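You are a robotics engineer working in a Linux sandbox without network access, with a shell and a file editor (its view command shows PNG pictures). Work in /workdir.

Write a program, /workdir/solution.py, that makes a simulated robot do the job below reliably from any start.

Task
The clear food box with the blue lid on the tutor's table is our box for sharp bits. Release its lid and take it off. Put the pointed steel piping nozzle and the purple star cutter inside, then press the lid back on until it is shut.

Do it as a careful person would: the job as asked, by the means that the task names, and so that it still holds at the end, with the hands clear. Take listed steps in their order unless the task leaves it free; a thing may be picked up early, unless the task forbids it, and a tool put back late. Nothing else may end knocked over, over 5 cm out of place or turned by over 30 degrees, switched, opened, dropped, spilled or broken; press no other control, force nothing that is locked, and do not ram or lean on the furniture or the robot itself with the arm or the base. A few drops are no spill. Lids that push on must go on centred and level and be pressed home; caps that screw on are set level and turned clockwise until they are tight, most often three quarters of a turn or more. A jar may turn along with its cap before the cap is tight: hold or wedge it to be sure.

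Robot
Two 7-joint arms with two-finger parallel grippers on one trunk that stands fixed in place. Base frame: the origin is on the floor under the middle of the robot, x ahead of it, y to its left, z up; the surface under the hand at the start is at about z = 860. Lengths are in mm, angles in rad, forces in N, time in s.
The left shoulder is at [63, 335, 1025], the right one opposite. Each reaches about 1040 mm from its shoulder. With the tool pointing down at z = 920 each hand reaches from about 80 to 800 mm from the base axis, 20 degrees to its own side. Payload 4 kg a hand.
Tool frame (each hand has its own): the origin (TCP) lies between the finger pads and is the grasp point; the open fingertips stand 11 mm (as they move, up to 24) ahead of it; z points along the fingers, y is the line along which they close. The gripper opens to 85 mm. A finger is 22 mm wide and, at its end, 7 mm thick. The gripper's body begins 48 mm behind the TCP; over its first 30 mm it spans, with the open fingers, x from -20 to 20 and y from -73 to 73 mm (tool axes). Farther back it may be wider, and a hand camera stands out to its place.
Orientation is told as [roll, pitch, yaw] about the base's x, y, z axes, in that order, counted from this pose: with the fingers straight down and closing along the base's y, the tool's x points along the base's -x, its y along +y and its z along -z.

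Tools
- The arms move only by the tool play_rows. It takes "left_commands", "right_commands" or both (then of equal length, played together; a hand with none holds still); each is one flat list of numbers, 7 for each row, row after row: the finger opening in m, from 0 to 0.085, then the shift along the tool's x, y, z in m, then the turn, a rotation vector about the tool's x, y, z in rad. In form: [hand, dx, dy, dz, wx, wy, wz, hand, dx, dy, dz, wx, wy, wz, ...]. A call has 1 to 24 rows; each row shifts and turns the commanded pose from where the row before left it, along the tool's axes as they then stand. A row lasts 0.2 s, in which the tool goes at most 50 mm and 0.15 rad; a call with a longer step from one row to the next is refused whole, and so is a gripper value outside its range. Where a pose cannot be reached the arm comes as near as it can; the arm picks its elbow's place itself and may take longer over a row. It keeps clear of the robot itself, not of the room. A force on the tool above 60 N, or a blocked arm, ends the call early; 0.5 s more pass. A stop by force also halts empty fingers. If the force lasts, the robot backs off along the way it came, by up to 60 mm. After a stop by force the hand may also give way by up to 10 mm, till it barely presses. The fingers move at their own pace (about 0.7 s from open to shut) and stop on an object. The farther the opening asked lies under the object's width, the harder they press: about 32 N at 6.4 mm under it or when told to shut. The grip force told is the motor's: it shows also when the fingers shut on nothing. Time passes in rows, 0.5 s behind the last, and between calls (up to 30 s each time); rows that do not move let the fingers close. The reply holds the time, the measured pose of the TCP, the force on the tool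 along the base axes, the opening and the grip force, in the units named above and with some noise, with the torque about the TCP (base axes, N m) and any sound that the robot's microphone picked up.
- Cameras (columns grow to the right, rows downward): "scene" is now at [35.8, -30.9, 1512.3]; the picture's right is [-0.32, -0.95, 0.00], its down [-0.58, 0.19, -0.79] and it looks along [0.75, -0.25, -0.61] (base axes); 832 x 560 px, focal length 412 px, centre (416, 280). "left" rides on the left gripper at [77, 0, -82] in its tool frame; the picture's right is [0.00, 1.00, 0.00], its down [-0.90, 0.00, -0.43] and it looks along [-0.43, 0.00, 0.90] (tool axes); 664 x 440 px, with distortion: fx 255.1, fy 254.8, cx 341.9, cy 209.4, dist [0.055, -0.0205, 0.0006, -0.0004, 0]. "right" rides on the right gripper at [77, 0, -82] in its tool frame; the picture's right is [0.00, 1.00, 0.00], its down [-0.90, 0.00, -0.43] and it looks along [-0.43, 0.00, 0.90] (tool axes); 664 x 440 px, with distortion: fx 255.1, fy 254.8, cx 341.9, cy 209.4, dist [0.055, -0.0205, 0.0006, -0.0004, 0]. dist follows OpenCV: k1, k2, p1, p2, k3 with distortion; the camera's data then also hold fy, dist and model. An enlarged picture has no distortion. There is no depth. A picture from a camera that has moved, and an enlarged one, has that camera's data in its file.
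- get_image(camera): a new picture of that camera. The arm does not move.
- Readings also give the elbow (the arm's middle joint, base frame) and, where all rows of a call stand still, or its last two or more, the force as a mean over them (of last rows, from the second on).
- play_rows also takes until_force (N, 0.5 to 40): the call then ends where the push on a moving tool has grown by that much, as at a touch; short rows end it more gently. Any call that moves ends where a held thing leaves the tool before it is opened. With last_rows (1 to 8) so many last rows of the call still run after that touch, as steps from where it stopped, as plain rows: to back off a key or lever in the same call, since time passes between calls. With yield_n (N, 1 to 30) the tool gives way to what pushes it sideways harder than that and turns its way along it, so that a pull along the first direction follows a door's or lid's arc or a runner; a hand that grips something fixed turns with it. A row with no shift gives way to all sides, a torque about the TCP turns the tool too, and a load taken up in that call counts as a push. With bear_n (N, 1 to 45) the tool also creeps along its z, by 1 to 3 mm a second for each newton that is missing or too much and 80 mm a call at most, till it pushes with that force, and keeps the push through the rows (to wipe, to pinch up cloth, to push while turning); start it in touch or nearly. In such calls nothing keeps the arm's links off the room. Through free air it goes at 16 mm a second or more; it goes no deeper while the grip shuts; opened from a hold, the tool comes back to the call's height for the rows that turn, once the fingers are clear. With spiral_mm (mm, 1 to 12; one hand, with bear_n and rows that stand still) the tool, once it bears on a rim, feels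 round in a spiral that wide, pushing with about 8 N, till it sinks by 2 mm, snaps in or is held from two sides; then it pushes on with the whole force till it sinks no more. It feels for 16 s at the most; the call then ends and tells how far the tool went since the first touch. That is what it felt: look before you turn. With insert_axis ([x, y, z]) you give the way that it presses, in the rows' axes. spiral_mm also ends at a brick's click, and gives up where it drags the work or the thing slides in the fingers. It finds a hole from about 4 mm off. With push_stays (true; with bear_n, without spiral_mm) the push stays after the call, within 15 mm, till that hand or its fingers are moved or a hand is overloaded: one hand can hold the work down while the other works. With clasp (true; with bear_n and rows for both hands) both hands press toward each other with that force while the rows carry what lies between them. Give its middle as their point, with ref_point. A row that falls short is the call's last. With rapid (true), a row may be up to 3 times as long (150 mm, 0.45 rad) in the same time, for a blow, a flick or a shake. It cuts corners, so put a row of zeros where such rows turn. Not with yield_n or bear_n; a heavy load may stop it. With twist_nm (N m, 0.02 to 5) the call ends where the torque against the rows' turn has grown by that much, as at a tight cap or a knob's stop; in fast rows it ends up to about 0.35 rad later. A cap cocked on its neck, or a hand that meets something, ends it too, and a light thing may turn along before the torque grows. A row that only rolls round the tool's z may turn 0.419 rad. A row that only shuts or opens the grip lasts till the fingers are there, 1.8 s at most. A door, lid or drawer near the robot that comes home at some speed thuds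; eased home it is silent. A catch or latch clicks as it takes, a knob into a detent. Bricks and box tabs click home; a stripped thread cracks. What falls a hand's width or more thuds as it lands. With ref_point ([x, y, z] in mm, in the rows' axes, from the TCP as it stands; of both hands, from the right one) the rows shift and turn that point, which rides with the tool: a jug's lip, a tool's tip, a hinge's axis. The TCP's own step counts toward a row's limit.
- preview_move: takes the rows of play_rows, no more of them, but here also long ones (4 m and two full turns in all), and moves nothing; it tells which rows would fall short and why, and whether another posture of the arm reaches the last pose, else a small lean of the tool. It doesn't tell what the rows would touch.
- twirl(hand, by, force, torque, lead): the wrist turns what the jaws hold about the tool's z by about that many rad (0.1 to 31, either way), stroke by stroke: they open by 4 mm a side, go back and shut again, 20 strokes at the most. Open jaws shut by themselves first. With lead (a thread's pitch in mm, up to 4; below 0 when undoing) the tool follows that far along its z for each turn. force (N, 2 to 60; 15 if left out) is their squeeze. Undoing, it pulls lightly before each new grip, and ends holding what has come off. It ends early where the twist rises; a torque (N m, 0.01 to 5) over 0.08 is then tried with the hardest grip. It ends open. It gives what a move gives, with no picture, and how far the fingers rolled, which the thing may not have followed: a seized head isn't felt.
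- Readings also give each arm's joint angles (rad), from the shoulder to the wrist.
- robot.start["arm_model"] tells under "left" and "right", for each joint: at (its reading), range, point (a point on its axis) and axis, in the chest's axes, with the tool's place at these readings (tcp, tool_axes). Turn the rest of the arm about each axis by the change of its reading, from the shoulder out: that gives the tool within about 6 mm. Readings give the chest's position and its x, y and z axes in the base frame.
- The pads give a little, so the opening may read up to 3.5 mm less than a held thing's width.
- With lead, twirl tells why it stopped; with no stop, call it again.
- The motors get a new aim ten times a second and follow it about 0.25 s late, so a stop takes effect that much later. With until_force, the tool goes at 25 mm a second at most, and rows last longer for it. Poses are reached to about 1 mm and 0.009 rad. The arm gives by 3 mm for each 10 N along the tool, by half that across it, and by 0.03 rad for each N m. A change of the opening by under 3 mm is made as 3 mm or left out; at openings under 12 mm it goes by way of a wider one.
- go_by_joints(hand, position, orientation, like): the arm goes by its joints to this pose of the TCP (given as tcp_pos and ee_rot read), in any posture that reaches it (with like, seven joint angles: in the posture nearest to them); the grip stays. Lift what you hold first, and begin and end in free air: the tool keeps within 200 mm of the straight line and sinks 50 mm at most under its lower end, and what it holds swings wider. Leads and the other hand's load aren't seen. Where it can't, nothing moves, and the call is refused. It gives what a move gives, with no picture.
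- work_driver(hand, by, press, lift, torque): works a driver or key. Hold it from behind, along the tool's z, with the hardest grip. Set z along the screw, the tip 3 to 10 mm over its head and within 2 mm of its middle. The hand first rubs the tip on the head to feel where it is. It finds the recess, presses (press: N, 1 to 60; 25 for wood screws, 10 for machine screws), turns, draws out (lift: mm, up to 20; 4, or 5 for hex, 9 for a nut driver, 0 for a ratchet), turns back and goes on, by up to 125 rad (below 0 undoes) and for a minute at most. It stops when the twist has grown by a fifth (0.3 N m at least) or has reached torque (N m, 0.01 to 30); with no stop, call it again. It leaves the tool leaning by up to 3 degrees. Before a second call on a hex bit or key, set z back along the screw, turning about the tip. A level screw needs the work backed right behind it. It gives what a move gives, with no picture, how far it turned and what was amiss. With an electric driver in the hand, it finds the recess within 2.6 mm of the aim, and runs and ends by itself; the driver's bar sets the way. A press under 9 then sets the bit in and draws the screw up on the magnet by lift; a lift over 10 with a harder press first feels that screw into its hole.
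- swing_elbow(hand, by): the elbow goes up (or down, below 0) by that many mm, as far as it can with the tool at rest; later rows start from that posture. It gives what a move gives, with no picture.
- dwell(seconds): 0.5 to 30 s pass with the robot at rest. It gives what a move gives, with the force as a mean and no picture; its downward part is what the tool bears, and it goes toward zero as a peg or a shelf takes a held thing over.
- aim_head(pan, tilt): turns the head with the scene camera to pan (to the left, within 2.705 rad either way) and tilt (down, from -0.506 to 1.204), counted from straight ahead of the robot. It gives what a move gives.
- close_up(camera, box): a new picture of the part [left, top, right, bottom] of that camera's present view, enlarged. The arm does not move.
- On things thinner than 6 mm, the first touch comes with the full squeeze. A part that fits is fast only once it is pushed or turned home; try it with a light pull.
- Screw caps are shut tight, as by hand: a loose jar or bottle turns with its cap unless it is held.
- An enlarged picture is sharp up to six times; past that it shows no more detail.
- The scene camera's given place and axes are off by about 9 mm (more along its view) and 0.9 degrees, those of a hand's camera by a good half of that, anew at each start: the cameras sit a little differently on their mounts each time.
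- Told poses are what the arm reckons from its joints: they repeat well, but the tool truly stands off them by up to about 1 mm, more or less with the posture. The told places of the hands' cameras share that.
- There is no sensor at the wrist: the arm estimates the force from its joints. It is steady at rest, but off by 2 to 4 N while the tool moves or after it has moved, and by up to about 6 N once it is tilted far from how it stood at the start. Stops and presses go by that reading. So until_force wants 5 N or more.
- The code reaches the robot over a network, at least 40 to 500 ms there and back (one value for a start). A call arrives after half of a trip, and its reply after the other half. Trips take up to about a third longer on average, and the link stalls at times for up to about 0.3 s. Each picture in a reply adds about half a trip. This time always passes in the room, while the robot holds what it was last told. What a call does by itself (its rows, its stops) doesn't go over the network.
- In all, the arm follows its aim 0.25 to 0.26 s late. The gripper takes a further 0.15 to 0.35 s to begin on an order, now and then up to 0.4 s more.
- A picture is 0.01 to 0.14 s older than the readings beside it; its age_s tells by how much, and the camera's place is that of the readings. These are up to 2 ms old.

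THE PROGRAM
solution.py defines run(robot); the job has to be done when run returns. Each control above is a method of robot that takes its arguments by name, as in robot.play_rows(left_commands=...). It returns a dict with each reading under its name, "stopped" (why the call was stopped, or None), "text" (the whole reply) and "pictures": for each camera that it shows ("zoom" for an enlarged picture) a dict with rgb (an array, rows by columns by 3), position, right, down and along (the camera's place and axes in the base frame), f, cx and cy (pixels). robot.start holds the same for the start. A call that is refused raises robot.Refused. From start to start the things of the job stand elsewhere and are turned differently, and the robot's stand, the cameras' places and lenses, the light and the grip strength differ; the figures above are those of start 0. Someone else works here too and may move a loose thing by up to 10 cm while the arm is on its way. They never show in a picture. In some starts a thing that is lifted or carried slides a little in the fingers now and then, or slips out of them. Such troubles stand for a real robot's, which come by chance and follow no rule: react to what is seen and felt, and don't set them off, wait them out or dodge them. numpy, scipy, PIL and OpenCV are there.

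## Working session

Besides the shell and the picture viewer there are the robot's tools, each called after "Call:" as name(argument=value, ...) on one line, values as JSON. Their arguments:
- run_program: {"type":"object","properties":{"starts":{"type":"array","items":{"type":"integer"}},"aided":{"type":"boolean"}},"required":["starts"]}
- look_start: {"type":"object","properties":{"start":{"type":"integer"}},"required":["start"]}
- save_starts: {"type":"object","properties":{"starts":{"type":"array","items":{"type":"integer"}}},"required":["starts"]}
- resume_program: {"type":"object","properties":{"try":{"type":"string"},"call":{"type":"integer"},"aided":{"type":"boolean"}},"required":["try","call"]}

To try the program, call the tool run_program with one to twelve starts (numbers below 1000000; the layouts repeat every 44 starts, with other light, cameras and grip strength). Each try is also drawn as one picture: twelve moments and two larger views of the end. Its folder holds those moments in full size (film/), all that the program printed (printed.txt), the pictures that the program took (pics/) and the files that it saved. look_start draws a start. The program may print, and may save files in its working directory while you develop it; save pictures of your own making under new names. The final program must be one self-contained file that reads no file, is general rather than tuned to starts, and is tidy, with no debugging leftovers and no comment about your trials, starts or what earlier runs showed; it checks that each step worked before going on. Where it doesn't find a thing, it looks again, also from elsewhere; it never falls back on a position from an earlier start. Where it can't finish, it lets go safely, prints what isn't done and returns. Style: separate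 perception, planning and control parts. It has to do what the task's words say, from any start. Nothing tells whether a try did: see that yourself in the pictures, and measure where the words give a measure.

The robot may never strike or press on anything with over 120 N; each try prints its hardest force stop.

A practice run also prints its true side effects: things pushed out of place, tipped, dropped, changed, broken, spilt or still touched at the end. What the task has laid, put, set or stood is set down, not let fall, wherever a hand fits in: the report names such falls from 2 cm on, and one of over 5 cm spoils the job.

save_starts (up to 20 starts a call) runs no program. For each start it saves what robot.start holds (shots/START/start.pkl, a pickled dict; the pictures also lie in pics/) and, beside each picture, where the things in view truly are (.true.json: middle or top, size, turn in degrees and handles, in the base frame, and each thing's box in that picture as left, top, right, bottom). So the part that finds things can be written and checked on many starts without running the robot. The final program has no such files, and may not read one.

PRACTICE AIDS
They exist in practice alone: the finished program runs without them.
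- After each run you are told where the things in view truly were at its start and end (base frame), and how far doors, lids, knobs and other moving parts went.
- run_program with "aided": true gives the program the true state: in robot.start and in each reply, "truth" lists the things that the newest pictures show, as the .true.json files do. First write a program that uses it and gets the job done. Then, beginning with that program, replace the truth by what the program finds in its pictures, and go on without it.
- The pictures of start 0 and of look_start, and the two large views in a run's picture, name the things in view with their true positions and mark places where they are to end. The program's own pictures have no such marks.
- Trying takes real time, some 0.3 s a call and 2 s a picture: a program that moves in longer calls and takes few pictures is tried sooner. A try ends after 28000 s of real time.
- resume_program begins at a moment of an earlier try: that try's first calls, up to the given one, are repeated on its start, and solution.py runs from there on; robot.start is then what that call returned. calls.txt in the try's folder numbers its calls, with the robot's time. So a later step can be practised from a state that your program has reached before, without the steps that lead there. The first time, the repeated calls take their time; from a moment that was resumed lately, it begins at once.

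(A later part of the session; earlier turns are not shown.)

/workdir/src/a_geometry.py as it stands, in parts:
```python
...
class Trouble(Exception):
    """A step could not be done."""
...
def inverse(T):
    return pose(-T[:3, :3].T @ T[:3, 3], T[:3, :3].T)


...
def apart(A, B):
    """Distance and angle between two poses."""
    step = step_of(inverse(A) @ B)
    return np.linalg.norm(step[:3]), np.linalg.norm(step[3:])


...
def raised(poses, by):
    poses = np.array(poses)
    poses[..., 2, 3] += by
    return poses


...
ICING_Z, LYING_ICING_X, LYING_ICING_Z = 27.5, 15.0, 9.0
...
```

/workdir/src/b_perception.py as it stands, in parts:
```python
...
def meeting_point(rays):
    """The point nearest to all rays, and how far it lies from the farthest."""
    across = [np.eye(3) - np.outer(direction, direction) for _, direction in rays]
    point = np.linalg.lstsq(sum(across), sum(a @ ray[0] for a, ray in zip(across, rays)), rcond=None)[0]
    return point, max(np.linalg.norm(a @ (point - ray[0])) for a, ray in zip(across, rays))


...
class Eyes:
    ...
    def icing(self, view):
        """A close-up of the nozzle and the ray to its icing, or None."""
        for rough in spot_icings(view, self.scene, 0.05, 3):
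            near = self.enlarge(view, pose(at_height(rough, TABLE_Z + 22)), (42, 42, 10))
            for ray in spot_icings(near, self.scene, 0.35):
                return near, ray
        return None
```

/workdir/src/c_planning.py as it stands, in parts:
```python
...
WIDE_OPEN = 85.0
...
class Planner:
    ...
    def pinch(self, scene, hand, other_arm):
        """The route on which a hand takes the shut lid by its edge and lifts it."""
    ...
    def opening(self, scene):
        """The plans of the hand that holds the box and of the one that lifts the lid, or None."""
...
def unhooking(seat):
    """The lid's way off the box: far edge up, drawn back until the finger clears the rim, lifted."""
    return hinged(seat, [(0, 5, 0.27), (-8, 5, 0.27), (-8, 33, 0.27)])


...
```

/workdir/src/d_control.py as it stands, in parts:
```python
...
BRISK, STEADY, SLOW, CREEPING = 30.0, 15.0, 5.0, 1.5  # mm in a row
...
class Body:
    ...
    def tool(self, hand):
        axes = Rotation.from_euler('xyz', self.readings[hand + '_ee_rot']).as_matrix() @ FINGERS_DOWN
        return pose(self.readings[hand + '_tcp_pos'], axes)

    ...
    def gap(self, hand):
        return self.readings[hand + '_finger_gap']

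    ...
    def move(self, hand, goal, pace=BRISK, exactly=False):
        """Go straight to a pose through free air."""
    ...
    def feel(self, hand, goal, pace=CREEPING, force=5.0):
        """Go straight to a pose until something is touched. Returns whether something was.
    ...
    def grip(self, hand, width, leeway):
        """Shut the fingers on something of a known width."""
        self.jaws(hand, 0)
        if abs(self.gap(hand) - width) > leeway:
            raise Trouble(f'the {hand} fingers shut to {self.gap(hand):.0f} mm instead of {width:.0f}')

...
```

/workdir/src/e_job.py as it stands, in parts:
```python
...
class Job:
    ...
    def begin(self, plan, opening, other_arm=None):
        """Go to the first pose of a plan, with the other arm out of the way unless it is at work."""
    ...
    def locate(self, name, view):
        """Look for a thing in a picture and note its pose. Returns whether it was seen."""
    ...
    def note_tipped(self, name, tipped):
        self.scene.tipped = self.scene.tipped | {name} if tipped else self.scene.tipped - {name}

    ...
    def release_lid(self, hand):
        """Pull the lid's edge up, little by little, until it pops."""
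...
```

```bash
cd /workdir; grep -v 'go_b\|fit ' runs/030_start3/log.txt | cut -c1-170 | sed -n 22,130p
```

```text
  85.5    #48 play r 14  [628.4, -210.5, 882.5] [-0.003, 1.124, -1.574] F [-1.4, -1.4, -2.3] gap 85.2  
  87.2    #49 play r 1  [628.7, -211.1, 882.8] [-0.003, 1.124, -1.576] F [-1.4, -1.3, -1.9] gap 77.2  
  88.7    #50 play l 1  [357.7, 579.1, 1221.0] [0.003, 0.141, -2.441] F [-0.1, 0.5, -0.3] gap 40.4  
  94.7  -  plan left cost 1.0 None [0.9, 0.77, -0.5, 1.53, 1.5, 1.21, -0.51] [0.92, 0.76, -0.46, 1.53, 1.48, 1.18, -0.51]
  94.7  =  lid left (631.4 -150.8 911.0 y89.9 t0.0)  truth ([629.0, -151.0, 919.0], 89.0, 0, 95)
  96.5    #55 play l 3  [537.2, -149.7, 955.7] [-0.968, 0.002, 1.569] F [-2.0, -1.3, -2.3] gap 40.4  
  97.3    #56 play l 1  [534.7, -151.0, 955.4] [-0.977, 0.0, 1.567] F [-1.3, -0.1, -2.7] gap 40.4  
  99.9    #57 play l 10  [573.2, -150.9, 929.3] [-0.969, 0.002, 1.569] F [-1.7, -1.0, -3.0] gap 40.4  
 101.1    #58 play l 1  [573.0, -151.0, 929.0] [-0.969, 0.0, 1.578] F [-1.1, -0.6, -3.3] gap 20.8  
 102.1    #59 play l 2  [572.9, -150.6, 930.7] [-0.965, -0.003, 1.578] F [-0.1, -0.6, -7.3] gap 20.4  
 103.0    #60 play l 2  [573.0, -151.4, 935.0] [-0.969, 0.002, 1.578] F [-2.2, -1.4, -3.9] gap 20.4  ['heard: pop']
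 104.8    #61 play l 6  [568.5, -150.5, 930.0] [-1.239, -0.005, 1.576] F [-0.5, -1.4, -3.2] gap 20.4  
 105.8    #62 play l 2  [560.2, -151.6, 929.3] [-1.237, 0.003, 1.576] F [-2.1, -1.6, -3.2] gap 20.4  
 107.6    #63 play l 6 {'until_force': 10.0} [560.6, -150.6, 958.8] [-1.237, 0.003, 1.576] F [-1.3, -1.2, -2.4] gap 20.4  
 108.8    #64 play r 1  [628.6, -211.0, 882.5] [-0.003, 1.122, -1.576] F [0.2, -0.7, 0.7] gap 85.2  
 112.2    #65 play r 14  [628.2, -270.7, 910.8] [-0.002, 1.122, -1.574] F [0.9, -1.2, -0.8] gap 85.2  
 113.6    #66 play r 4  [628.1, -288.9, 954.1] [-0.002, 1.12, -1.576] F [0.8, -0.3, -0.8] gap 85.2  
 120.3 >> lay_lid_down left #67
 120.3  =  in hand [0.3 0.9 0.4 0.2 0.1 0.4] (622.3 -150.5 955.8 y-89.3 t15.4) ([617.0, -151.0, 964.0], 90.0, 15, 120)
 121.7    #69 play l 1  [560.6, -150.5, 945.9] [-1.244, -0.005, 1.576] F [-1.9, -1.2, -2.1] gap 20.4  
 124.6    #70 play l 12  [472.4, -1.9, 963.0] [-0.961, 0.003, 2.276] F [-2.1, 0.5, -2.5] gap 20.4  
 127.8    #71 play l 13 {'until_force': 8.0} [472.5, -1.7, 900.6] [-0.971, -0.006, 2.274] F [-2.3, 0.3, -2.8] gap 20.4  
 130.2    #72 play l 9 {'until_force': 5.0} [472.5, -1.5, 888.8] [-0.967, 0.0, 2.276] F [-0.4, -0.5, -1.9] gap 20.4  
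 131.2    #73 play l 2  [474.1, -0.1, 891.4] [-0.969, 0.002, 2.281] F [0.4, -0.7, -1.3] gap 28.9  
 133.2    #74 play l 7  [458.9, -13.5, 891.6] [-0.967, 0.002, 2.281] F [-0.9, 0.1, -2.6] gap 28.9  
 135.0    #75 play l 6  [412.2, -53.7, 934.5] [-0.967, 0.002, 2.281] F [-1.4, 0.6, -2.5] gap 28.9  
 141.0 >> survey #77
 141.0  =  lid scene (508.3 39.3 870.0 y-48.5 t0.0)  truth ([515.0, 35.0, 878.0], 130.0, 0, 138)
 141.0  =  box scene (621.4 -148.8 860.0 y88.8 t0.0)  truth ([629.0, -151.0, 890.0], 89.0, 0, 141)
 141.0  =  nozzle scene (671.9 167.3 860.0 y0.0 t0.0)  truth ([665.0, 157.0, 881.0], 55.0, 0, 141)
 141.0  =  star scene (417.1 -217.2 860.0 y-3.0 t0.0)  truth ([427.0, -219.0, 870.0], -2.0, 0, 141)
 141.0 >> survey #83
 141.0  =  lid scene (508.5 39.1 870.0 y-48.5 t0.0)  truth ([515.0, 35.0, 878.0], 130.0, 0, 138)
 141.0  =  box scene (621.4 -148.8 860.0 y88.8 t0.0)  truth ([629.0, -151.0, 890.0], 89.0, 0, 141)
 141.0  =  star scene (417.1 -217.3 860.0 y-2.8 t0.0)  truth ([427.0, -219.0, 870.0], -2.0, 0, 141)
 141.0 >> survey #88
 141.0  =  lid scene (508.4 39.2 870.0 y-48.5 t0.0)  truth ([515.0, 35.0, 878.0], 130.0, 0, 138)
 141.0  =  box scene (621.4 -148.8 860.0 y88.8 t0.0)  truth ([629.0, -151.0, 890.0], 89.0, 0, 141)
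 141.0 >> put_lid_on #92
 152.6    #93 play l 1  [358.3, 579.6, 1221.6] [-0.002, 0.14, -2.438] F [-1.7, -0.6, -1.5] gap 84.8  
 158.1  -  plan left cost 0.3 None [0.76, 0.68, 0.0, 1.07, 0.11, 0.98, -0.28] [0.76, 0.68, 0.0, 1.07, 0.12, 0.98, -0.28]
 158.1  =  box left (629.8 -151.4 860.0 y89.7 t0.0)  truth ([629.0, -151.0, 890.0], 89.0, 0, 158)
 158.1 >> take_lid #97
 161.7    #98 play l 1  [586.2, -128.5, 1012.8] [0.0, 0.424, 2.621] F [-1.5, -0.2, -1.6] gap 29.2  
 166.1  -  plan left cost 2.5 (629.8 -151.4 913.0 y-90.3 t0.0) [1.05, 0.94, -0.5, 1.33, 1.11, 1.76, -0.92] [1.07, 0.93, -0.46, 1.32, 1.09, 1.74, -0.91]
 166.1  =  lid left (516.3 34.8 870.0 y-49.4 t0.0)  truth ([515.0, 35.0, 878.0], 130.0, 0, 166)
 168.7    #103 play l 6  [462.4, -11.8, 894.1] [-0.967, 0.002, 2.281] F [-0.8, -0.5, -1.8] gap 29.2  
 169.5    #104 play l 1  [460.3, -12.8, 895.3] [-0.979, 0.002, 2.281] F [0.0, -0.2, -2.5] gap 29.2  
 170.9    #105 play l 4  [461.3, -13.0, 891.7] [-0.967, 0.002, 2.273] F [-2.7, -0.6, -1.3] gap 28.9  
 174.3    #106 play l 14  [475.7, -1.3, 891.5] [-0.967, -0.002, 2.278] F [-4.1, -2.3, 2.5] gap 29.2  
 175.4    #107 play l 1  [476.8, 0.6, 889.5] [-0.967, -0.002, 2.286] F [-0.4, 0.1, -2.7] gap 20.4  
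 176.6    #108 play l 3  [476.5, 0.7, 902.0] [-0.965, -0.002, 2.287] F [-1.6, -1.3, -2.8] gap 20.4  
 176.6 >> hook_lid left #108
 176.6  =  in hand [-1.   0.3  0.9  1.5 -0.4 -0.9] (520.0 39.8 883.7 y-49.9 t1.2) ([519.0, 39.0, 892.0], 130.0, 0, 177)
 178.4    #110 play l 5  [476.0, -0.4, 962.8] [-0.974, -0.002, 2.286] F [-1.8, -0.6, -4.2] gap 20.4  
 181.4    #111 play l 12  [558.9, -153.4, 958.4] [-1.217, -0.002, 1.578] F [-1.8, -1.7, -3.2] gap 20.4  
 181.4  =  in hand [-0.5  1.7 -1.  -0.9  0.3  1.3] (622.0 -151.5 954.8 y-89.2 t14.7) ([617.0, -152.0, 963.0], 90.0, 14, 181)
 182.6    #113 play l 2  [557.2, -152.3, 950.0] [-1.223, 0.002, 1.56] F [-1.6, -1.4, -3.4] gap 20.4  
 183.4    #114 play l 1  [556.8, -150.9, 949.4] [-1.238, -0.007, 1.56] F [-3.0, -1.1, -3.3] gap 20.4  
 186.8    #115 play l 14 {'until_force': 5.0} [557.3, -152.5, 929.4] [-1.229, 0.002, 1.56] F [-1.7, -0.9, -2.8] gap 20.4  
 188.8    #116 play l 7  [566.9, -151.8, 929.7] [-1.229, -0.007, 1.551] F [-2.7, -1.4, -2.7] gap 20.4  
 193.4    #117 play l 20  [577.8, -152.4, 935.4] [-0.946, 0.003, 1.562] F [-1.1, -0.7, -3.1] gap 20.4  
 194.5    #118 play l 2 {'until_force': 5.0} [578.3, -152.6, 933.8] [-0.941, -0.003, 1.56] F [-1.2, -0.3, -4.0] gap 20.4  
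 195.7    #119 play l 1  [577.9, -152.5, 932.5] [-0.943, -0.006, 1.56] F [-0.5, -0.4, -2.7] gap 28.9  
 197.7    #120 play l 7  [557.5, -151.7, 934.1] [-0.943, -0.006, 1.56] F [-2.0, -0.6, -2.9] gap 28.9  
 199.5    #121 play l 6  [496.7, -151.0, 978.2] [-0.943, -0.004, 1.56] F [-1.4, -0.3, -3.9] gap 28.9  
 205.6 >> survey #124
 205.6  =  lid scene (631.5 -150.4 914.1 y-91.8 t0.3)  truth ([635.0, -152.0, 921.0], 89.0, 0, 200)
 205.6 >> park_lid #126
 205.6 >> take_lid #126
 214.3  -  plan left cost 2.1 (517.5 36.5 870.0 y-51.7 t0.0) [0.91, 0.73, -0.5, 1.59, 1.5, 1.19, -0.53] [0.93, 0.72, -0.46, 1.59, 1.49, 1.17, -0.53]
 214.3  =  lid left (639.3 -150.8 910.7 y-88.2 t1.7)  truth ([635.0, -152.0, 921.0], 89.0, 0, 214)
 216.9    #131 play l 6  [568.7, -152.7, 935.8] [-0.953, -0.028, 1.604] F [-2.3, -0.5, -2.7] gap 28.9  
 217.7    #132 play l 1  [566.5, -153.8, 936.8] [-0.953, -0.019, 1.604] F [-1.0, -1.0, -2.8] gap 28.9  
 218.8    #133 play l 3  [566.8, -153.7, 931.7] [-0.953, -0.027, 1.604] F [-1.6, -1.3, -3.5] gap 28.9  
 222.2    #134 play l 14  [588.2, -153.2, 932.8] [-0.953, -0.027, 1.604] F [-0.6, -0.9, -1.8] gap 28.9  
 223.6    #135 play l 1  [588.3, -153.2, 933.3] [-0.958, -0.026, 1.604] F [-0.6, -2.0, -1.6] gap 20.4  
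 224.8    #136 play l 3  [587.5, -153.2, 944.9] [-0.951, -0.026, 1.604] F [-1.1, -1.5, -3.2] gap 20.4  
 224.8 >> lay_lid_down left #136
 224.8  =  in hand [ 0.  -0.6 -0.2 -1.6 -0.6 -1.2] (644.8 -150.8 924.8 y-89.3 t2.9) ([643.0, -151.0, 933.0], 90.0, 3, 225)
 226.3    #138 play l 2  [587.5, -153.7, 965.0] [-0.951, -0.024, 1.604] F [-1.8, -1.2, -4.0] gap 20.4  
 229.5    #139 play l 13  [475.4, -1.6, 960.4] [-1.006, -0.003, 2.299] F [0.0, -1.0, -3.1] gap 20.4  
 232.7    #140 play l 13 {'until_force': 8.0} [473.7, -2.4, 899.3] [-1.0, -0.012, 2.307] F [-0.5, -1.2, -1.4] gap 20.4  
 235.1    #141 play l 9 {'until_force': 5.0} [474.2, -2.7, 887.8] [-1.002, -0.01, 2.307] F [-2.4, 0.6, 0.1] gap 20.4  
 236.6    #142 play l 2  [475.7, -1.2, 890.7] [-0.995, -0.016, 2.308] F [0.0, -0.4, 0.6] gap 28.9  
 238.5    #143 play l 7  [460.4, -13.8, 891.8] [-0.997, -0.017, 2.308] F [-1.0, -1.2, -0.8] gap 28.9  
 240.3    #144 play l 6  [413.9, -56.7, 932.5] [-0.998, -0.01, 2.306] F [-1.1, -2.4, -1.8] gap 28.9  
 246.5 >> survey #146
 246.5  =  lid scene (508.5 39.6 870.0 y-48.6 t0.0)  truth ([516.0, 35.0, 878.0], 130.0, 0, 244)
 246.5  =  box scene (641.1 -148.5 860.0 y90.8 t0.0)  truth ([648.0, -151.0, 890.0], 91.0, 0, 246)
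 246.5 >> put_lid_on #150
 251.1    #151 play l 1  [357.5, 579.5, 1221.1] [0.002, 0.143, -2.443] F [-0.4, -0.3, -2.5] gap 85.2  
 256.4  -  plan left cost 0.3 None [0.73, 0.72, -0.0, 1.0, 0.1, 1.01, -0.25] [0.73, 0.72, -0.01, 0.99, 0.11, 1.02, -0.25]
 256.4  =  box left (648.6 -150.8 860.0 y91.1 t0.0)  truth ([648.0, -151.0, 890.0], 91.0, 0, 256)
 256.4 >> take_lid #155
 260.1    #156 play l 1  [605.3, -127.8, 1012.2] [-0.002, 0.417, 2.62] F [-0.5, -0.1, -2.4] gap 29.2  
 264.5  -  plan left cost 2.5 (648.6 -150.8 913.0 y-88.9 t0.0) [1.04, 0.94, -0.5, 1.33, 1.11, 1.75, -0.92] [1.06, 0.92, -0.46, 1.34, 1.09, 1.73, -0.92]
 264.5  =  lid left (516.6 35.1 870.0 y-49.4 t0.0)  truth ([516.0, 35.0, 878.0], 130.0, 0, 264)
 267.1    #161 play l 6  [461.1, -12.3, 893.7] [-0.974, 0.0, 2.285] F [-0.1, -0.3, -2.8] gap 29.2  
 267.9    #162 play l 1  [461.9, -12.5, 895.6] [-0.965, -0.005, 2.276] F [-1.8, 0.2, -2.9] gap 29.2  
 269.3    #163 play l 4  [461.4, -11.9, 891.5] [-0.974, 0.002, 2.276] F [-1.0, -0.9, 0.3] gap 28.9  
 272.6    #164 play l 14  [475.6, -0.3, 890.5] [-0.969, 0.002, 2.281] F [-2.9, -2.9, 2.0] gap 29.2  
 273.9    #165 play l 1  [476.4, 1.2, 888.9] [-0.969, 0.0, 2.281] F [-1.5, -0.5, -3.7] gap 20.4  
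 275.1    #166 play l 3  [476.3, 0.4, 901.2] [-0.969, 0.002, 2.283] F [-0.6, 0.6, -3.7] gap 20.4  
 275.1 >> hook_lid left #166
 275.1  =  in hand [-0.8  0.6  1.7  2.6 -0.1 -0.9] (520.3 39.5 884.0 y-50.1 t2.5) ([519.0, 38.0, 892.0], 130.0, 2, 275)
 276.7    #168 play l 4  [476.1, 1.1, 961.1] [-0.968, 0.0, 2.281] F [-0.9, -1.4, -2.9] gap 20.4  
 279.9    #169 play l 13  [578.6, -153.5, 959.2] [-1.197, 0.0, 1.604] F [-1.6, -0.9, -3.7] gap 20.4  
 279.9  =  in hand [-0.1  1.9 -0.4 -0.4  0.1  1.2] (641.7 -150.5 955.8 y-87.7 t15.2) ([637.0, -151.0, 964.0], 91.0, 15, 280)
```

```bash
cd /workdir; grep -n 'nozzle\|icing' runs/022_start5/log.txt | cut -c1-150 | head -20; grep -A14 '>> put_in nozzle' runs/022_start5/log.txt | head -24 | cut -c1-170
```

```text
38:  66.4  =  nozzle scene (607.6 54.5 860.0 y0.0 t0.0)  truth ([611.0, 54.0, 881.0], -143.0, 0, 66)
83: 136.1  =  nozzle scene (607.4 54.5 860.0 y0.0 t0.0)  truth ([611.0, 54.0, 881.0], -143.0, 0, 136)
86: 136.1 >> put_in nozzle #80
91: 149.4  =  nozzle right (608.7 56.8 860.0 y0.0 t0.0)  truth ([611.0, 54.0, 881.0], -143.0, 0, 149)
93: 151.8       icing [621.3 -85.4 523.1] 24.5
94: 151.8  =  nozzle right (636.2 15.6 860.0 y-77.5 t0.0) TIPPED truth ([642.0, 4.0, 881.0], -149.0, 0, 152)
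105: 159.3  =  nozzle scene (648.1 -7.1 860.0 y8.7 t0.0) TIPPED truth ([647.0, -5.0, 881.0], -150.0, 0, 159)
108: 159.3 >> put_in nozzle #97
109: 159.3 >> set_aside nozzle #97
117: 159.3  =  nozzle scene (648.1 -7.0 860.0 y8.5 t0.0) TIPPED truth ([647.0, -5.0, 881.0], -150.0, 0, 159)
120: 159.3 >> put_in nozzle #103
121: 159.3 >> set_aside nozzle #103
129: 159.3  =  nozzle scene (648.2 -7.7 860.0 y11.3 t0.0) TIPPED truth ([647.0, -5.0, 881.0], -150.0, 0, 159)
132: 159.3 >> put_in nozzle #109
133: 159.3 >> set_aside nozzle #109
141: 159.3  =  nozzle scene (648.1 -7.2 860.0 y9.1 t0.0) TIPPED truth ([647.0, -5.0, 881.0], -150.0, 0, 159)
144: 159.3 >> put_in nozzle #115
145: 159.3 >> set_aside nozzle #115
153: 159.3  =  nozzle scene (648.1 -7.1 860.0 y8.7 t0.0) TIPPED truth ([647.0, -5.0, 881.0], -150.0, 0, 159)
156: 159.3 >> put_in nozzle #121
 136.1 >> put_in nozzle #80
 144.2    #81 play r 1  [358.1, -579.4, 1221.3] [-0.003, 0.138, 2.443] F [-1.2, -1.2, -1.6] gap 38.0  
 146.8    #82 go_b r 0  [589.2, -349.4, 1129.2] [0.11, 0.153, -3.051] F [-0.6, -1.2, -0.8] gap 38.0  
 149.4    #83 go_b r 0  [576.7, 54.8, 1002.3] [0.203, 0.154, -2.23] F [-1.6, -1.3, -1.5] gap 38.0  
 149.4  -  plan right cost 3.2 (711.1 -64.9 864.0 y-1.3 t0.0) [0.72, 0.71, 0.0, 1.0, 0.17, 1.25, 0.14] [0.71, 0.71, -0.02, 1.0, 0.2, 1.25, 0.13]
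 149.4  =  nozzle right (608.7 56.8 860.0 y0.0 t0.0)  truth ([611.0, 54.0, 881.0], -143.0, 0, 149)
 151.8    #86 play r 8  [590.1, 57.3, 953.5] [-0.007, 0.248, -3.14] F [-0.2, -1.4, -0.7] gap 38.0  
 151.8       icing [621.3 -85.4 523.1] 24.5
 151.8  =  nozzle right (636.2 15.6 860.0 y-77.5 t0.0) TIPPED truth ([642.0, 4.0, 881.0], -149.0, 0, 152)
 154.2    #89 play r 8  [577.1, 54.0, 1002.8] [0.199, 0.152, -2.229] F [-1.3, 0.2, -1.5] gap 38.0  
 154.2 PRINT Trouble: no hand has a free route.
 154.2 >> let_go #89
 156.8    #90 go_b r 0  [588.7, -351.8, 1129.7] [0.101, 0.153, -3.051] F [0.0, -0.3, -2.7] gap 38.0  
 159.3    #91 go_b r 0  [357.7, -579.5, 1221.0] [0.0, 0.141, 2.438] F [1.1, -0.6, -1.5] gap 38.0  
 159.3 >> survey #91
--
 159.3 >> put_in nozzle #97
 159.3 >> set_aside nozzle #97
 159.3 PRINT Trouble: no hand has a free route.
 159.3 >> let_go #97
 159.3 >> survey #97
 159.3       fit lid [0.99, 1.0]
 159.3  =  lid scene (717.4 190.8 870.0 y-70.7 t0.0)  truth ([720.0, 189.0, 878.0], 109.0, 0, 154)
 159.3       fit box [0.33, 0.34, 0.25]
```

```bash
cd /workdir; cat > dev/sub.py <<'EOF'
def sub(f,a,b):
    f={'a':'src/a_geometry.py','b':'src/b_perception.py','c':'src/c_planning.py','d':'src/d_control.py','e':'src/e_job.py'}.get(f,f)
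    s=open(f).read(); assert s.count(a)==1,(f,a,s.count(a)); open(f,'w').write(s.replace(a,b))
EOF
python - <<'EOF'
import sys; sys.path.insert(0,'dev')
from sub import sub
sub('e','''        body.grip(lifter, 21, 4)
        tipped, drawn_back, lifted = unhooking(body.tool(lifter) @ inverse(pinch.grip)) @ pinch.grip
        self.release_lid(lifter)
        body.move(lifter, tipped, SLOW)
        body.move(lifter, drawn_back, SLOW)
        if body.feel(lifter, lifted, SLOW, 10.0) or abs(body.gap(holder) - width) > 3:
            raise Trouble('the lid has not come off')

''','''        self.release_lid(lifter, pinch.grip)
        if abs(body.gap(holder) - width) > 3:
            raise Trouble('the box has slipped from the hand that holds it')

''')
sub('e','''    def release_lid(self, hand):
        """Pull the lid's edge up, little by little, until it pops."""
        body = self.body
        body.sounds.clear()
        for _ in range(7):
            body.move(hand, raised(body.tool(hand), 2.5), CREEPING)
            if 'pop' in body.sounds:
                self.lid_shut = False
                return
        raise Trouble('the lid has not let go')
''','''    def release_lid(self, hand, grip):
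        """Pinch the lid's edge, pull it up little by little until it pops, and unhook it."""
        body = self.body
        body.sounds.clear()
        body.grip(hand, 21, 4)
        tipped, drawn_back, lifted = unhooking(body.tool(hand) @ inverse(grip)) @ grip
        for _ in range(6):
            if 'pop' not in body.sounds:
                body.move(hand, raised(body.tool(hand), 2.5), CREEPING)
        self.lid_shut &= 'pop' not in body.sounds
        body.move(hand, tipped, SLOW)
        body.move(hand, drawn_back, SLOW)
        if body.feel(hand, lifted, SLOW, 10.0):
            raise Trouble('the lid has not come off')
        self.lid_shut = False
''')
sub('e','''        """Go to a thing and look at it. Returns the plan, set right by what the hand's camera sees."""
        for _ in range(4):
            planned, tipped = getattr(self.scene, name), self.scene.tipped
            plan = self.begin(make_plan(), opening(), other_arm)
            poses, self.icing_rays = plan.poses.copy(), []
            for look in range(looks):
                if look:
                    self.body.move(plan.hand, poses[look], STEADY)
                if not self.locate(name, self.eyes.look(plan.hand)):
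                    raise Trouble(f'the {plan.hand} hand does not see the {name}')
                distance, angle = apart(planned, getattr(self.scene, name))
                if distance > 10 or angle > 0.2 or tipped != self.scene.tipped:
''','''        """Go to a thing and look at it. Returns the plan, set right by what the hand's camera sees.

        A second look, from close by, has to agree with the first: the thing may be on the move.
        """
        for _ in range(4):
            planned, tipped = getattr(self.scene, name), self.scene.tipped
            plan = self.begin(make_plan(), opening(), other_arm)
            poses, self.icing_rays = plan.poses.copy(), []
            for look, leeway in enumerate((10, 4)[:looks]):
                expected = getattr(self.scene, name)
                if look:
                    self.body.move(plan.hand, poses[look], STEADY)
                if not self.locate(name, self.eyes.look(plan.hand)):
                    raise Trouble(f'the {plan.hand} hand does not see the {name}')
                distance, angle = apart(expected, getattr(self.scene, name))
                if distance > leeway or angle > 0.2 or tipped != self.scene.tipped:
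''')
sub('e','''            height = meeting_point(self.icing_rays)[0][2] - floor
            self.note_tipped('nozzle', height < (ICING_Z + LYING_ICING_Z) / 2)
''','''            icing, miss = meeting_point(self.icing_rays)
            if miss < 2.5 and 0 < icing[2] - floor < ICING_Z + 10:
                self.note_tipped('nozzle', icing[2] - floor < (ICING_Z + LYING_ICING_Z) / 2)
''')
sub('e',"lambda: (planner.opening(scene) or [None])[0], lambda: WIDE_OPEN)","lambda: (planner.opening(scene) or [None])[0], lambda: WIDE_OPEN, 2)")
EOF
cat /tmp/att.py; ./build.sh /tmp/att.py
```

```text
ATTEMPTS = 14
```

Call:
run_program(starts=[5,7,9,10,11,12], aided=true)

```text
start 5: the program ran to its end; ended at 342 s after 210 calls; force stops 0; side effects: none; picture: runs/031_start5/film.png
truly, at the start (base frame, mm): food box middle [711.0, -20.0, 890.0], turned 90.0 degrees; used piping nozzle middle [611.0, 54.0, 881.0], turned -143.0 degrees; star cookie cutter middle [654.0, -159.0, 870.0], turned 129.0 degrees; right tutor socket switch middle [322.0, 77.0, 931.0], turned to -7.0 degrees (shut -7.0, open 7.0); left tutor socket switch middle [322.0, 33.0, 931.0], turned to -7.0 degrees (shut -7.0, open 7.0); two-tier marbled cake middle [575.0, 435.0, 991.0], turned 90.0 degrees; plain cookie middle [491.0, -170.0, 864.0], turned 90.0 degrees; lid middle [711.0, -20.0, 919.0], turned 90.0 degrees
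truly, at the end (base frame, mm): food box middle [717.0, -20.0, 890.0], turned 89.0 degrees; used piping nozzle middle [716.0, -65.0, 885.0], turned -144.0 degrees; star cookie cutter middle [721.0, -6.0, 874.0], turned 150.0 degrees; two-tier marbled cake middle [575.0, 435.0, 991.0], turned 90.0 degrees
truly, parts that move: right tutor socket switch turns from -7 (shut) to 7 (open) degrees: -7 at the start, -7 to -7 on the way, -7 at the end; left tutor socket switch turns from -7 (shut) to 7 (open) degrees: -7 at the start, -7 to -7 on the way, -7 at the end
Trouble: the right fingers shut to 0 mm instead of 52.
Done: both sharp bits are in the shut box.

start 7: the program ran to its end; ended at 360 s after 195 calls; force stops 0; side effects: none; picture: runs/031_start7/film.png
truly, at the start (base frame, mm): food box middle [663.0, 30.0, 890.0], turned 90.0 degrees; used piping nozzle middle [387.0, 168.0, 881.0], turned 98.0 degrees; star cookie cutter middle [554.0, -207.0, 870.0], turned -24.0 degrees; right tutor socket switch middle [272.0, 127.0, 931.0], turned to -7.0 degrees (shut -7.0, open 7.0); left tutor socket switch middle [272.0, 83.0, 931.0], turned to -7.0 degrees (shut -7.0, open 7.0); plain cookie middle [443.0, -120.0, 864.0], turned 90.0 degrees; lid middle [663.0, 30.0, 919.0], turned 90.0 degrees
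truly, at the end (base frame, mm): food box middle [669.0, 31.0, 890.0], turned 88.0 degrees; used piping nozzle middle [669.0, -19.0, 885.0], turned 127.0 degrees; star cookie cutter middle [672.0, 39.0, 874.0], turned -1.0 degrees; two-tier marbled cake middle [525.0, 485.0, 991.0], turned 90.0 degrees
truly, parts that move: right tutor socket switch turns from -7 (shut) to 7 (open) degrees: -7 at the start, -7 to -7 on the way, -7 at the end; left tutor socket switch turns from -7 (shut) to 7 (open) degrees: -7 at the start, -7 to -7 on the way, -7 at the end
Done: both sharp bits are in the shut box.

start 9: the program ran to its end; ended at 364 s after 203 calls; force stops 0; side effects: none; picture: runs/031_start9/film.png
truly, at the start (base frame, mm): food box middle [665.0, -20.0, 890.0], turned 90.0 degrees; used piping nozzle middle [444.0, 133.0, 881.0], turned -32.0 degrees; star cookie cutter middle [520.0, -19.0, 870.0], turned 34.0 degrees; right tutor socket switch middle [272.0, 77.0, 931.0], turned to -7.0 degrees (shut -7.0, open 7.0); left tutor socket switch middle [272.0, 33.0, 931.0], turned to -7.0 degrees (shut -7.0, open 7.0); plain cookie middle [445.0, -170.0, 864.0], turned 90.0 degrees; lid middle [665.0, -20.0, 919.0], turned 90.0 degrees; two-tier marbled cake middle [525.0, 435.0, 991.0], turned 90.0 degrees
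truly, at the end (base frame, mm): food box middle [671.0, -19.0, 890.0], turned 89.0 degrees; used piping nozzle middle [671.0, 30.0, 885.0], turned -45.0 degrees; star cookie cutter middle [669.0, -26.0, 874.0], turned -1.0 degrees; two-tier marbled cake middle [525.0, 435.0, 991.0], turned 90.0 degrees
truly, parts that move: right tutor socket switch turns from -7 (shut) to 7 (open) degrees: -7 at the start, -7 to -7 on the way, -7 at the end; left tutor socket switch turns from -7 (shut) to 7 (open) degrees: -7 at the start, -7 to -7 on the way, -7 at the end
Done: both sharp bits are in the shut box.

start 10: the program ran to its end; ended at 321 s after 191 calls; force stops 0; side effects: none; picture: runs/031_start10/film.png
truly, at the start (base frame, mm): food box middle [630.0, 33.0, 890.0], turned 90.0 degrees; used piping nozzle middle [569.0, 175.0, 881.0], turned -37.0 degrees; star cookie cutter middle [591.0, -143.0, 870.0], turned 48.0 degrees; left tutor socket switch middle [272.0, 33.0, 931.0], turned to -7.0 degrees (shut -7.0, open 7.0); plain cookie middle [410.0, -117.0, 864.0], turned 90.0 degrees; right tutor socket switch middle [272.0, 77.0, 931.0], turned to -7.0 degrees (shut -7.0, open 7.0); two-tier marbled cake middle [525.0, 435.0, 991.0], turned 90.0 degrees; lid middle [630.0, 33.0, 919.0], turned 90.0 degrees
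truly, at the end (base frame, mm): food box middle [636.0, 34.0, 890.0], turned 89.0 degrees; used piping nozzle middle [637.0, 89.0, 885.0], turned -47.0 degrees; star cookie cutter middle [638.0, 28.0, 874.0], turned 71.0 degrees; two-tier marbled cake middle [525.0, 435.0, 991.0], turned 90.0 degrees
truly, parts that move: left tutor socket switch turns from -7 (shut) to 7 (open) degrees: -7 at the start, -7 to -7 on the way, -7 at the end; right tutor socket switch turns from -7 (shut) to 7 (open) degrees: -7 at the start, -7 to -7 on the way, -7 at the end
Done: both sharp bits are in the shut box.

start 11: the program ran to its end; ended at 671 s after 376 calls; force stops 0; side effects: none; picture: runs/031_start11/film.png
truly, at the start (base frame, mm): food box middle [680.0, 91.0, 890.0], turned 90.0 degrees; used piping nozzle middle [745.0, 285.0, 881.0], turned -177.0 degrees; star cookie cutter middle [774.0, -227.0, 870.0], turned 158.0 degrees; plain cookie middle [460.0, -59.0, 864.0], turned 90.0 degrees; right tutor socket switch middle [322.0, 127.0, 931.0], turned to -7.0 degrees (shut -7.0, open 7.0); left tutor socket switch middle [322.0, 83.0, 931.0], turned to -7.0 degrees (shut -7.0, open 7.0); lid middle [680.0, 91.0, 919.0], turned 90.0 degrees
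truly, at the end (base frame, mm): food box middle [681.0, 92.0, 890.0], turned 90.0 degrees; used piping nozzle middle [745.0, 285.0, 881.0], turned -177.0 degrees; star cookie cutter middle [774.0, -227.0, 870.0], turned 158.0 degrees; two-tier marbled cake middle [575.0, 485.0, 991.0], turned 90.0 degrees; right tutor socket switch middle [322.0, 127.0, 931.0], turned to -7.0 degrees (shut -7.0, open 7.0)
truly, parts that move: right tutor socket switch turns from -7 (shut) to 7 (open) degrees: -7 at the start, -7 to -7 on the way, -7 at the end; left tutor socket switch turns from -7 (shut) to 7 (open) degrees: -7 at the start, -7 to -7 on the way, -7 at the end
Trouble: no hand has a free route.
Trouble: the nozzle does not stay in its place.
Trouble: no hand has a free route.
Trouble: the left hand does not see the nozzle.
Trouble: no hand has a free route.
Trouble: the left hand does not see the nozzle.
Trouble: the left hand does not see the nozzle.
Trouble: no hand has a free route.
Trouble: the left hand does not see the nozzle.
Trouble: no hand has a free route.
Trouble: no hand has a free route.
Trouble: no hand has a free route.
Trouble: the nozzle does not stay in its place.
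Not done: the nozzle is not in the box, the star is not in the box, the lid is not shut.

start 12: the program ran to its end; ended at 362 s after 190 calls; force stops 0; side effects: none; picture: runs/031_start12/film.png
truly, at the start (base frame, mm): food box middle [630.0, -172.0, 890.0], turned 90.0 degrees; used piping nozzle middle [722.0, -109.0, 881.0], turned -58.0 degrees; star cookie cutter middle [519.0, -235.0, 870.0], turned -143.0 degrees; right tutor socket switch middle [272.0, 77.0, 931.0], turned to -7.0 degrees (shut -7.0, open 7.0); left tutor socket switch middle [272.0, 33.0, 931.0], turned to -7.0 degrees (shut -7.0, open 7.0); plain cookie middle [410.0, -322.0, 864.0], turned 90.0 degrees; lid middle [630.0, -172.0, 919.0], turned 90.0 degrees; two-tier marbled cake middle [525.0, 435.0, 991.0], turned 90.0 degrees
truly, at the end (base frame, mm): food box middle [640.0, -169.0, 890.0], turned 92.0 degrees; used piping nozzle middle [640.0, -120.0, 885.0], turned 15.0 degrees; star cookie cutter middle [643.0, -185.0, 874.0], turned -140.0 degrees; two-tier marbled cake middle [525.0, 435.0, 991.0], turned 90.0 degrees; plain cookie middle [410.0, -322.0, 864.0], turned 90.0 degrees
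truly, parts that move: right tutor socket switch turns from -7 (shut) to 7 (open) degrees: -7 at the start, -7 to -7 on the way, -7 at the end; left tutor socket switch turns from -7 (shut) to 7 (open) degrees: -7 at the start, -7 to -7 on the way, -7 at the end
Done: both sharp bits are in the shut box.
```

```bash
cd /workdir; grep -v 'go_b\|fit ' runs/031_start11/log.txt | cut -c1-170 | grep -A60 -m1 '>> put_in'; echo; grep -v 'go_b\|fit ' runs/031_start5/log.txt | cut -c1-170 | grep -B12 -A22 -m1 'PRINT Trouble'
```

```text
 190.1 >> put_in nozzle #104
 198.3    #106 play l 1  [357.7, 579.3, 1221.2] [-0.002, 0.136, -2.443] F [1.8, 0.6, 0.5] gap 38.4  
 204.8  -  plan left cost 2.1 (681.3 43.3 864.0 y-69.2 t0.0) [-0.04, 0.77, -0.0, 0.87, -0.17, 1.31, -0.13] [-0.04, 0.77, -0.01, 0.87, -0.16, 1.31, -0.14]
 204.8  =  nozzle left (741.0 287.5 860.0 y0.0 t0.0)  truth ([745.0, 285.0, 881.0], -177.0, 0, 205)
 207.7    #112 play l 8  [726.8, 299.4, 953.1] [0.002, 0.248, 2.445] F [0.3, 1.0, 1.2] gap 38.4  
 207.7       icing [738.7 285.3 876.8] 0.2
 207.7  =  nozzle left (752.4 287.9 860.0 y-174.3 t0.0) TIPPED truth ([745.0, 285.0, 881.0], -177.0, 0, 208)
 210.7    #115 play l 8  [725.0, 302.6, 1003.1] [0.197, 0.163, -2.92] F [-0.1, -0.5, -1.4] gap 38.4  
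 213.7    #116 play l 1  [724.9, 302.6, 1003.4] [0.195, 0.163, -2.922] F [0.4, -0.6, -0.6] gap 41.3  
 216.9  -  plan left cost 5.9 (695.2 57.5 864.0 y160.7 t0.0) [0.09, 0.7, -0.0, 1.09, 0.06, 1.09, 0.69] [0.09, 0.7, -0.01, 1.08, 0.07, 1.09, 0.69]
 216.9  =  nozzle left (740.0 273.4 860.0 y90.4 t0.0) TIPPED truth ([745.0, 285.0, 881.0], -177.0, 0, 217)
 218.4    #120 play l 1  [719.8, 285.0, 984.2] [-0.22, 0.173, 2.323] F [0.3, 1.0, 0.6] gap 41.3  
 218.4 PRINT Trouble: no hand has a free route.
 218.4 >> let_go #120
 223.4 >> survey #122
 223.4  =  lid scene (631.9 -132.4 870.0 y-68.8 t0.0)  truth ([633.0, -124.0, 878.0], 111.0, 0, 218)
 223.4  =  box scene (680.7 93.3 860.0 y90.7 t0.0)  truth ([681.0, 92.0, 890.0], 90.0, 0, 223)
 223.4  =  nozzle scene (760.2 281.5 860.0 y37.2 t0.0) TIPPED truth ([745.0, 285.0, 881.0], -177.0, 0, 223)
 223.4  =  star scene False  truth ([774.0, -227.0, 870.0], 158.0, 0, 223)
 223.4 >> search star #127
 230.6  -  plan right cost 0.1 None [0.19, 0.54, 0.0, 1.26, 0.1, 0.94, -0.23] [0.19, 0.54, -0.01, 1.25, 0.11, 0.94, -0.24]
 230.6  =  star right (776.3 -228.8 860.0 y13.7 t0.0)  truth ([774.0, -227.0, 870.0], 158.0, 0, 231)
 230.6 >> put_in nozzle #130
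 245.1  -  plan left cost 5.6 (680.2 134.3 871.0 y20.8 t0.0) [0.16, 0.89, -0.0, 0.69, 0.15, 1.43, 0.09] [0.14, 0.88, -0.03, 0.69, 0.17, 1.43, 0.08]
 245.1  =  nozzle left (749.7 285.7 860.0 y-179.1 t0.0) TIPPED truth ([745.0, 285.0, 881.0], -177.0, 0, 245)
 246.8    #136 play l 1  [741.2, 267.8, 985.6] [-0.155, 0.124, 2.883] F [0.7, 1.1, 1.4] gap 41.3  
 251.2  -  plan left cost 5.8 (695.2 57.5 864.0 y160.7 t0.0) [0.08, 0.69, 0.0, 1.1, 0.03, 1.07, 0.8] [0.07, 0.69, -0.02, 1.1, 0.04, 1.08, 0.79]
 251.2  =  nozzle left (738.4 274.2 860.0 y79.6 t0.0) TIPPED truth ([745.0, 285.0, 881.0], -177.0, 0, 251)
 252.7    #140 play l 1  [717.0, 285.1, 984.1] [-0.227, 0.175, 2.236] F [0.6, 1.4, 0.4] gap 41.3  
 260.0  -  plan left cost 7.7 (680.2 134.3 878.0 y20.8 t0.0) [0.23, 1.07, 0.0, 0.3, 0.24, 1.77, 0.67] [0.24, 1.06, 0.06, 0.32, 0.19, 1.76, 0.68]
 260.0  =  nozzle left (743.9 281.0 860.0 y119.1 t0.0) TIPPED truth ([745.0, 285.0, 881.0], -177.0, 0, 260)
 261.5    #144 play l 1  [732.9, 246.6, 985.0] [-0.189, -0.147, 2.307] F [0.2, 1.7, -0.4] gap 41.3  
 265.2  -  plan left cost 6.3 (695.2 57.5 864.0 y160.7 t0.0) [-0.09, 0.85, 0.0, 0.79, -0.26, 1.39, 0.28] [-0.1, 0.85, -0.03, 0.79, -0.23, 1.39, 0.27]
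 265.2  =  nozzle left (748.1 292.7 860.0 y-147.0 t0.0) TIPPED truth ([745.0, 285.0, 881.0], -177.0, 0, 265)
 266.8    #148 play l 1  [728.2, 309.8, 983.9] [0.222, 0.171, 2.997] F [0.5, -0.2, 0.3] gap 41.3  
 266.8 PRINT Trouble: the nozzle does not stay in its place.
 266.8 >> let_go #148
 273.5 >> survey #151
 273.5  =  lid scene (632.0 -132.5 870.0 y-68.8 t0.0)  truth ([633.0, -124.0, 878.0], 111.0, 0, 262)
 273.5  =  box scene (680.7 93.3 860.0 y90.7 t0.0)  truth ([681.0, 92.0, 890.0], 90.0, 0, 274)
 273.5  =  nozzle scene (760.2 281.4 860.0 y37.3 t0.0) TIPPED truth ([745.0, 285.0, 881.0], -177.0, 0, 274)
 273.5  =  star scene False  truth ([774.0, -227.0, 870.0], 158.0, 0, 274)
 273.5 >> search star #156
 280.7  -  plan right cost 0.1 None [0.19, 0.54, 0.0, 1.26, 0.1, 0.93, -0.23] [0.17, 0.54, -0.03, 1.26, 0.12, 0.93, -0.24]
 280.7  =  star right (776.5 -228.7 860.0 y13.7 t0.0)  truth ([774.0, -227.0, 870.0], 158.0, 0, 281)
 280.7 >> put_in nozzle #159
 295.0  -  plan left cost 5.6 (680.2 134.3 871.0 y20.8 t0.0) [0.16, 0.89, -0.0, 0.69, 0.15, 1.43, 0.08] [0.15, 0.88, -0.03, 0.69, 0.17, 1.42, 0.07]
 295.0  =  nozzle left (749.7 285.4 860.0 y-179.8 t0.0) TIPPED truth ([745.0, 285.0, 881.0], -177.0, 0, 295)
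 296.6    #165 play l 1  [741.6, 267.9, 986.4] [-0.157, 0.12, 2.876] F [0.4, 0.6, 1.0] gap 41.3  
 301.0  -  plan left cost 5.8 (695.2 57.5 864.0 y160.7 t0.0) [0.08, 0.69, -0.0, 1.11, 0.03, 1.07, 0.81] [0.08, 0.68, -0.01, 1.11, 0.04, 1.07, 0.8]
 301.0  =  nozzle left (738.5 274.2 860.0 y80.1 t0.0) TIPPED truth ([745.0, 285.0, 881.0], -177.0, 0, 301)
 302.5    #169 play l 1  [716.9, 286.0, 983.8] [-0.218, 0.178, 2.222] F [-0.1, 0.8, 1.1] gap 41.3  
 302.5 PRINT Trouble: no hand has a free route.
 302.5 >> let_go #169
 307.7 >> survey #171
 307.7  =  lid scene (631.3 -132.6 870.0 y-67.8 t0.0)  truth ([633.0, -124.0, 878.0], 111.0, 0, 302)
 307.7  =  box scene (680.7 93.3 860.0 y90.7 t0.0)  truth ([681.0, 92.0, 890.0], 90.0, 0, 308)
 307.7  =  nozzle scene (760.2 281.5 860.0 y37.2 t0.0) TIPPED truth ([745.0, 285.0, 881.0], -177.0, 0, 308)
 307.7  =  star scene False  truth ([774.0, -227.0, 870.0], 158.0, 0, 308)
 307.7 >> search star #176
 314.6  -  plan right cost 0.1 None [0.19, 0.54, -0.0, 1.26, 0.1, 0.94, -0.23] [0.19, 0.54, 0.0, 1.25, 0.1, 0.94, -0.24]

 189.7  =  lid scene (717.0 189.7 870.0 y-70.4 t0.0)  truth ([719.0, 188.0, 878.0], 110.0, 0, 184)
 189.7  =  box scene (708.4 -19.8 860.0 y89.8 t0.0)  truth ([710.0, -20.0, 890.0], 90.0, 0, 190)
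 189.7  =  star scene (653.2 -160.9 860.0 y57.3 t0.0)  truth ([654.0, -159.0, 870.0], 129.0, 0, 190)
 189.7 >> put_in star #117
 196.3    #118 play r 1  [357.9, -579.3, 1221.3] [0.003, 0.14, 2.442] F [-0.8, 0.0, -3.0] gap 70.8  
 199.8  -  plan right cost 6.0 (713.4 -7.8 864.0 y6.7 t0.0) [0.16, 0.62, 0.0, 1.21, -0.2, 1.15, 0.91] [0.15, 0.62, -0.02, 1.21, -0.19, 1.15, 0.9]
 199.8  =  star right (653.7 -160.5 860.0 y57.2 t0.0)  truth ([654.0, -159.0, 870.0], 129.0, 0, 200)
 201.6    #122 play r 4  [649.8, -168.0, 937.7] [-0.004, 0.253, -2.145] F [-1.1, -0.7, -1.7] gap 70.8  
 201.6  =  star right (653.5 -160.6 860.0 y57.3 t0.0)  truth ([654.0, -159.0, 870.0], 129.0, 0, 202)
 202.7    #125 play r 1  [648.6, -166.6, 938.2] [0.0, 0.246, -2.143] F [-1.1, -0.6, -0.6] gap 70.5  
 205.5    #126 play r 11 {'until_force': 8.0} [656.8, -157.3, 890.2] [0.0, 0.246, -2.143] F [0.3, -1.3, 0.3] gap 70.8  
 207.2    #127 play r 1  [656.2, -157.1, 890.5] [0.002, 0.255, -2.134] F [-0.9, -1.9, -3.0] gap 0.0  
 207.2 PRINT Trouble: the right fingers shut to 0 mm instead of 52.
 207.2 >> let_go #127
 210.6    #128 play r 14  [647.8, -170.5, 953.2] [0.003, 0.257, -2.134] F [-1.5, -0.7, -2.8] gap 0.0  
 211.5    #129 play r 2  [647.5, -170.7, 983.3] [0.003, 0.255, -2.134] F [-1.5, -2.1, -2.8] gap 0.0  
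 214.8 >> survey #130
 214.8  =  lid scene (717.1 189.6 870.0 y-70.4 t0.0)  truth ([719.0, 188.0, 878.0], 110.0, 0, 212)
 214.8  =  box scene (708.4 -19.8 860.0 y89.8 t0.0)  truth ([710.0, -20.0, 890.0], 90.0, 0, 215)
 214.8  =  star scene (621.7 -83.1 860.0 y56.9 t0.0)  truth ([622.0, -82.0, 870.0], 129.0, 0, 215)
 214.8 >> put_in star #135
 221.0    #136 play r 1  [357.9, -579.1, 1221.3] [0.002, 0.143, 2.445] F [-0.7, -0.4, -0.9] gap 70.5  
 224.8  -  plan right cost 6.5 (713.4 -7.8 864.0 y6.7 t0.0) [0.52, 0.6, -0.0, 1.24, 0.2, 1.13, -0.86] [0.52, 0.6, -0.01, 1.24, 0.21, 1.13, -0.86]
 224.8  =  star right (622.5 -82.8 860.0 y56.9 t0.0)  truth ([622.0, -82.0, 870.0], 129.0, 0, 225)
 226.7    #140 play r 4  [615.8, -81.5, 937.5] [-0.003, 0.248, 2.878] F [-0.9, -2.0, -1.6] gap 70.5  
 226.7  =  star right (622.5 -82.9 860.0 y56.9 t0.0)  truth ([622.0, -82.0, 870.0], 129.0, 0, 227)
 227.7    #143 play r 1  [614.5, -80.3, 938.8] [-0.005, 0.248, 2.88] F [-0.7, -2.5, -1.5] gap 70.5  
 230.5    #144 play r 11 {'until_force': 8.0} [625.9, -85.2, 889.4] [0.002, 0.256, 2.871] F [-3.1, -2.0, 0.1] gap 70.5  
 232.3    #145 play r 1  [625.9, -84.6, 890.0] [0.002, 0.256, 2.871] F [-3.0, -2.2, 0.0] gap 52.5  
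 234.1    #146 play r 6  [627.2, -84.3, 973.1] [0.003, 0.249, 2.882] F [-1.4, -0.2, -2.0] gap 52.5  
 236.2    #147 play r 8  [717.7, -6.8, 973.0] [-0.002, 0.25, -3.023] F [0.0, -2.4, -1.7] gap 52.5  
 236.2  =  box right (709.6 -19.0 860.0 y89.5 t0.0)  truth ([710.0, -20.0, 890.0], 90.0, 0, 236)
 236.2 >> set_down star #149
 238.7    #150 play r 1  [718.8, -7.0, 974.3] [-0.002, 0.25, -3.033] F [-1.1, -0.7, -0.5] gap 52.5  
 239.6    #151 play r 1  [719.6, -6.4, 973.5] [-0.002, 0.25, -3.033] F [0.1, -1.8, -1.6] gap 52.5  
```

```bash
cd /workdir; grep -h 'icing' runs/03*/log.txt runs/02*/log.txt | awk '{print $3,$4,$5,$6,$7,$8}' | head -30; ls runs/031_start11/pics | head -100 | tr '\n' ' '; cat dev/mont.py
```

```text
[567.6 175.2 884. ] 0.2 
[738.7 285.3 876.8] 0.2  
[ 722.4 -107.9 881.5] 0.0 
[609. 54.7 881.3] 0.3  
[388.1 168.1 882.5] 0.4  
[480. 143.5 995.8] 15.1  
[543. 129.7 882.9] 0.4  
[727.2 205.6 879.9] 0.0  
[592.8 121. 882.1] 0.2  
[727.3 205.4 880.7] 0.2  
[813.6 152.7 882.7] 0.6  
[663.9 155.9 883.7] 0.5  
[621.3 -85.4 523.1] 24.5  
[388. 168.2 881.5] 0.4  
000_left.json 000_left.png 000_right.json 000_right.png 000_scene.json 000_scene.png 007_scene.json 007_scene.png 008_scene.json 008_scene.png 009_zoom.json 009_zoom.png 014_left.json 014_left.png 015_zoom.json 015_zoom.png 018_left.json 018_left.png 019_zoom.json 019_zoom.png 021_left.json 021_left.png 022_zoom.json 022_zoom.png 025_left.json 025_left.png 033_right.json 033_right.png 034_zoom.json 034_zoom.png 037_right.json 037_right.png 038_zoom.json 038_zoom.png 040_right.json 040_right.png 043_right.json 043_right.png 047_scene.json 047_scene.png 048_zoom.json 048_zoom.png 050_scene.json 050_scene.png 051_scene.json 051_scene.png 052_zoom.json 052_zoom.png 053_zoom.json 053_zoom.png 057_left.json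 057_left.png 058_zoom.json 058_zoom.png 060_left.json 060_left.png 067_right.json 067_right.png 068_zoom.json 068_zoom.png 072_right.json 072_right.png 073_zoom.json 073_zoom.png 076_right.json 076_right.png 077_zoom.json 077_zoom.png 087_left.json 087_left.png 088_zoom.json 088_zoom.png 108_left.json 108_left.png 120_scene.json 120_scene.png 121_zoom.json 121_zoom.png 122_zoom.json 122_zoom.png 123_zoom.json 123_zoom.png 124_zoom.json 124_zoom.png 126_right.json 126_right.png 127_zoom.json 127_zoom.png 134_left.json 134_left.png 135_zoom.json 135_zoom.png 138_left.json 138_left.png 139_zoom.json 139_zoom.png 143_left.json 143_left.png 144_zoom.json 144_zoom.png import sys,cv2,numpy as np
def montage(files,cols,scale,out):
    import os
    if os.path.exists(out): os.remove(out)
    ims=[cv2.resize(cv2.imread(f),None,fx=scale,fy=scale,interpolation=cv2.INTER_AREA) for f in files]
    h=max(i.shape[0] for i in ims);w=max(i.shape[1] for i in ims)
    rows=(len(ims)+cols-1)//cols
    M=np.zeros((rows*h,cols*w,3),np.uint8)
    for k,i in enumerate(ims):
        M[k//cols*h:k//cols*h+i.shape[0],k%cols*w:k%cols*w+i.shape[1]]=i
    cv2.imwrite(out,M)
if __name__=='__main__':
    montage(sys.argv[4:],int(sys.argv[2]),float(sys.argv[3]),sys.argv[1])
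```

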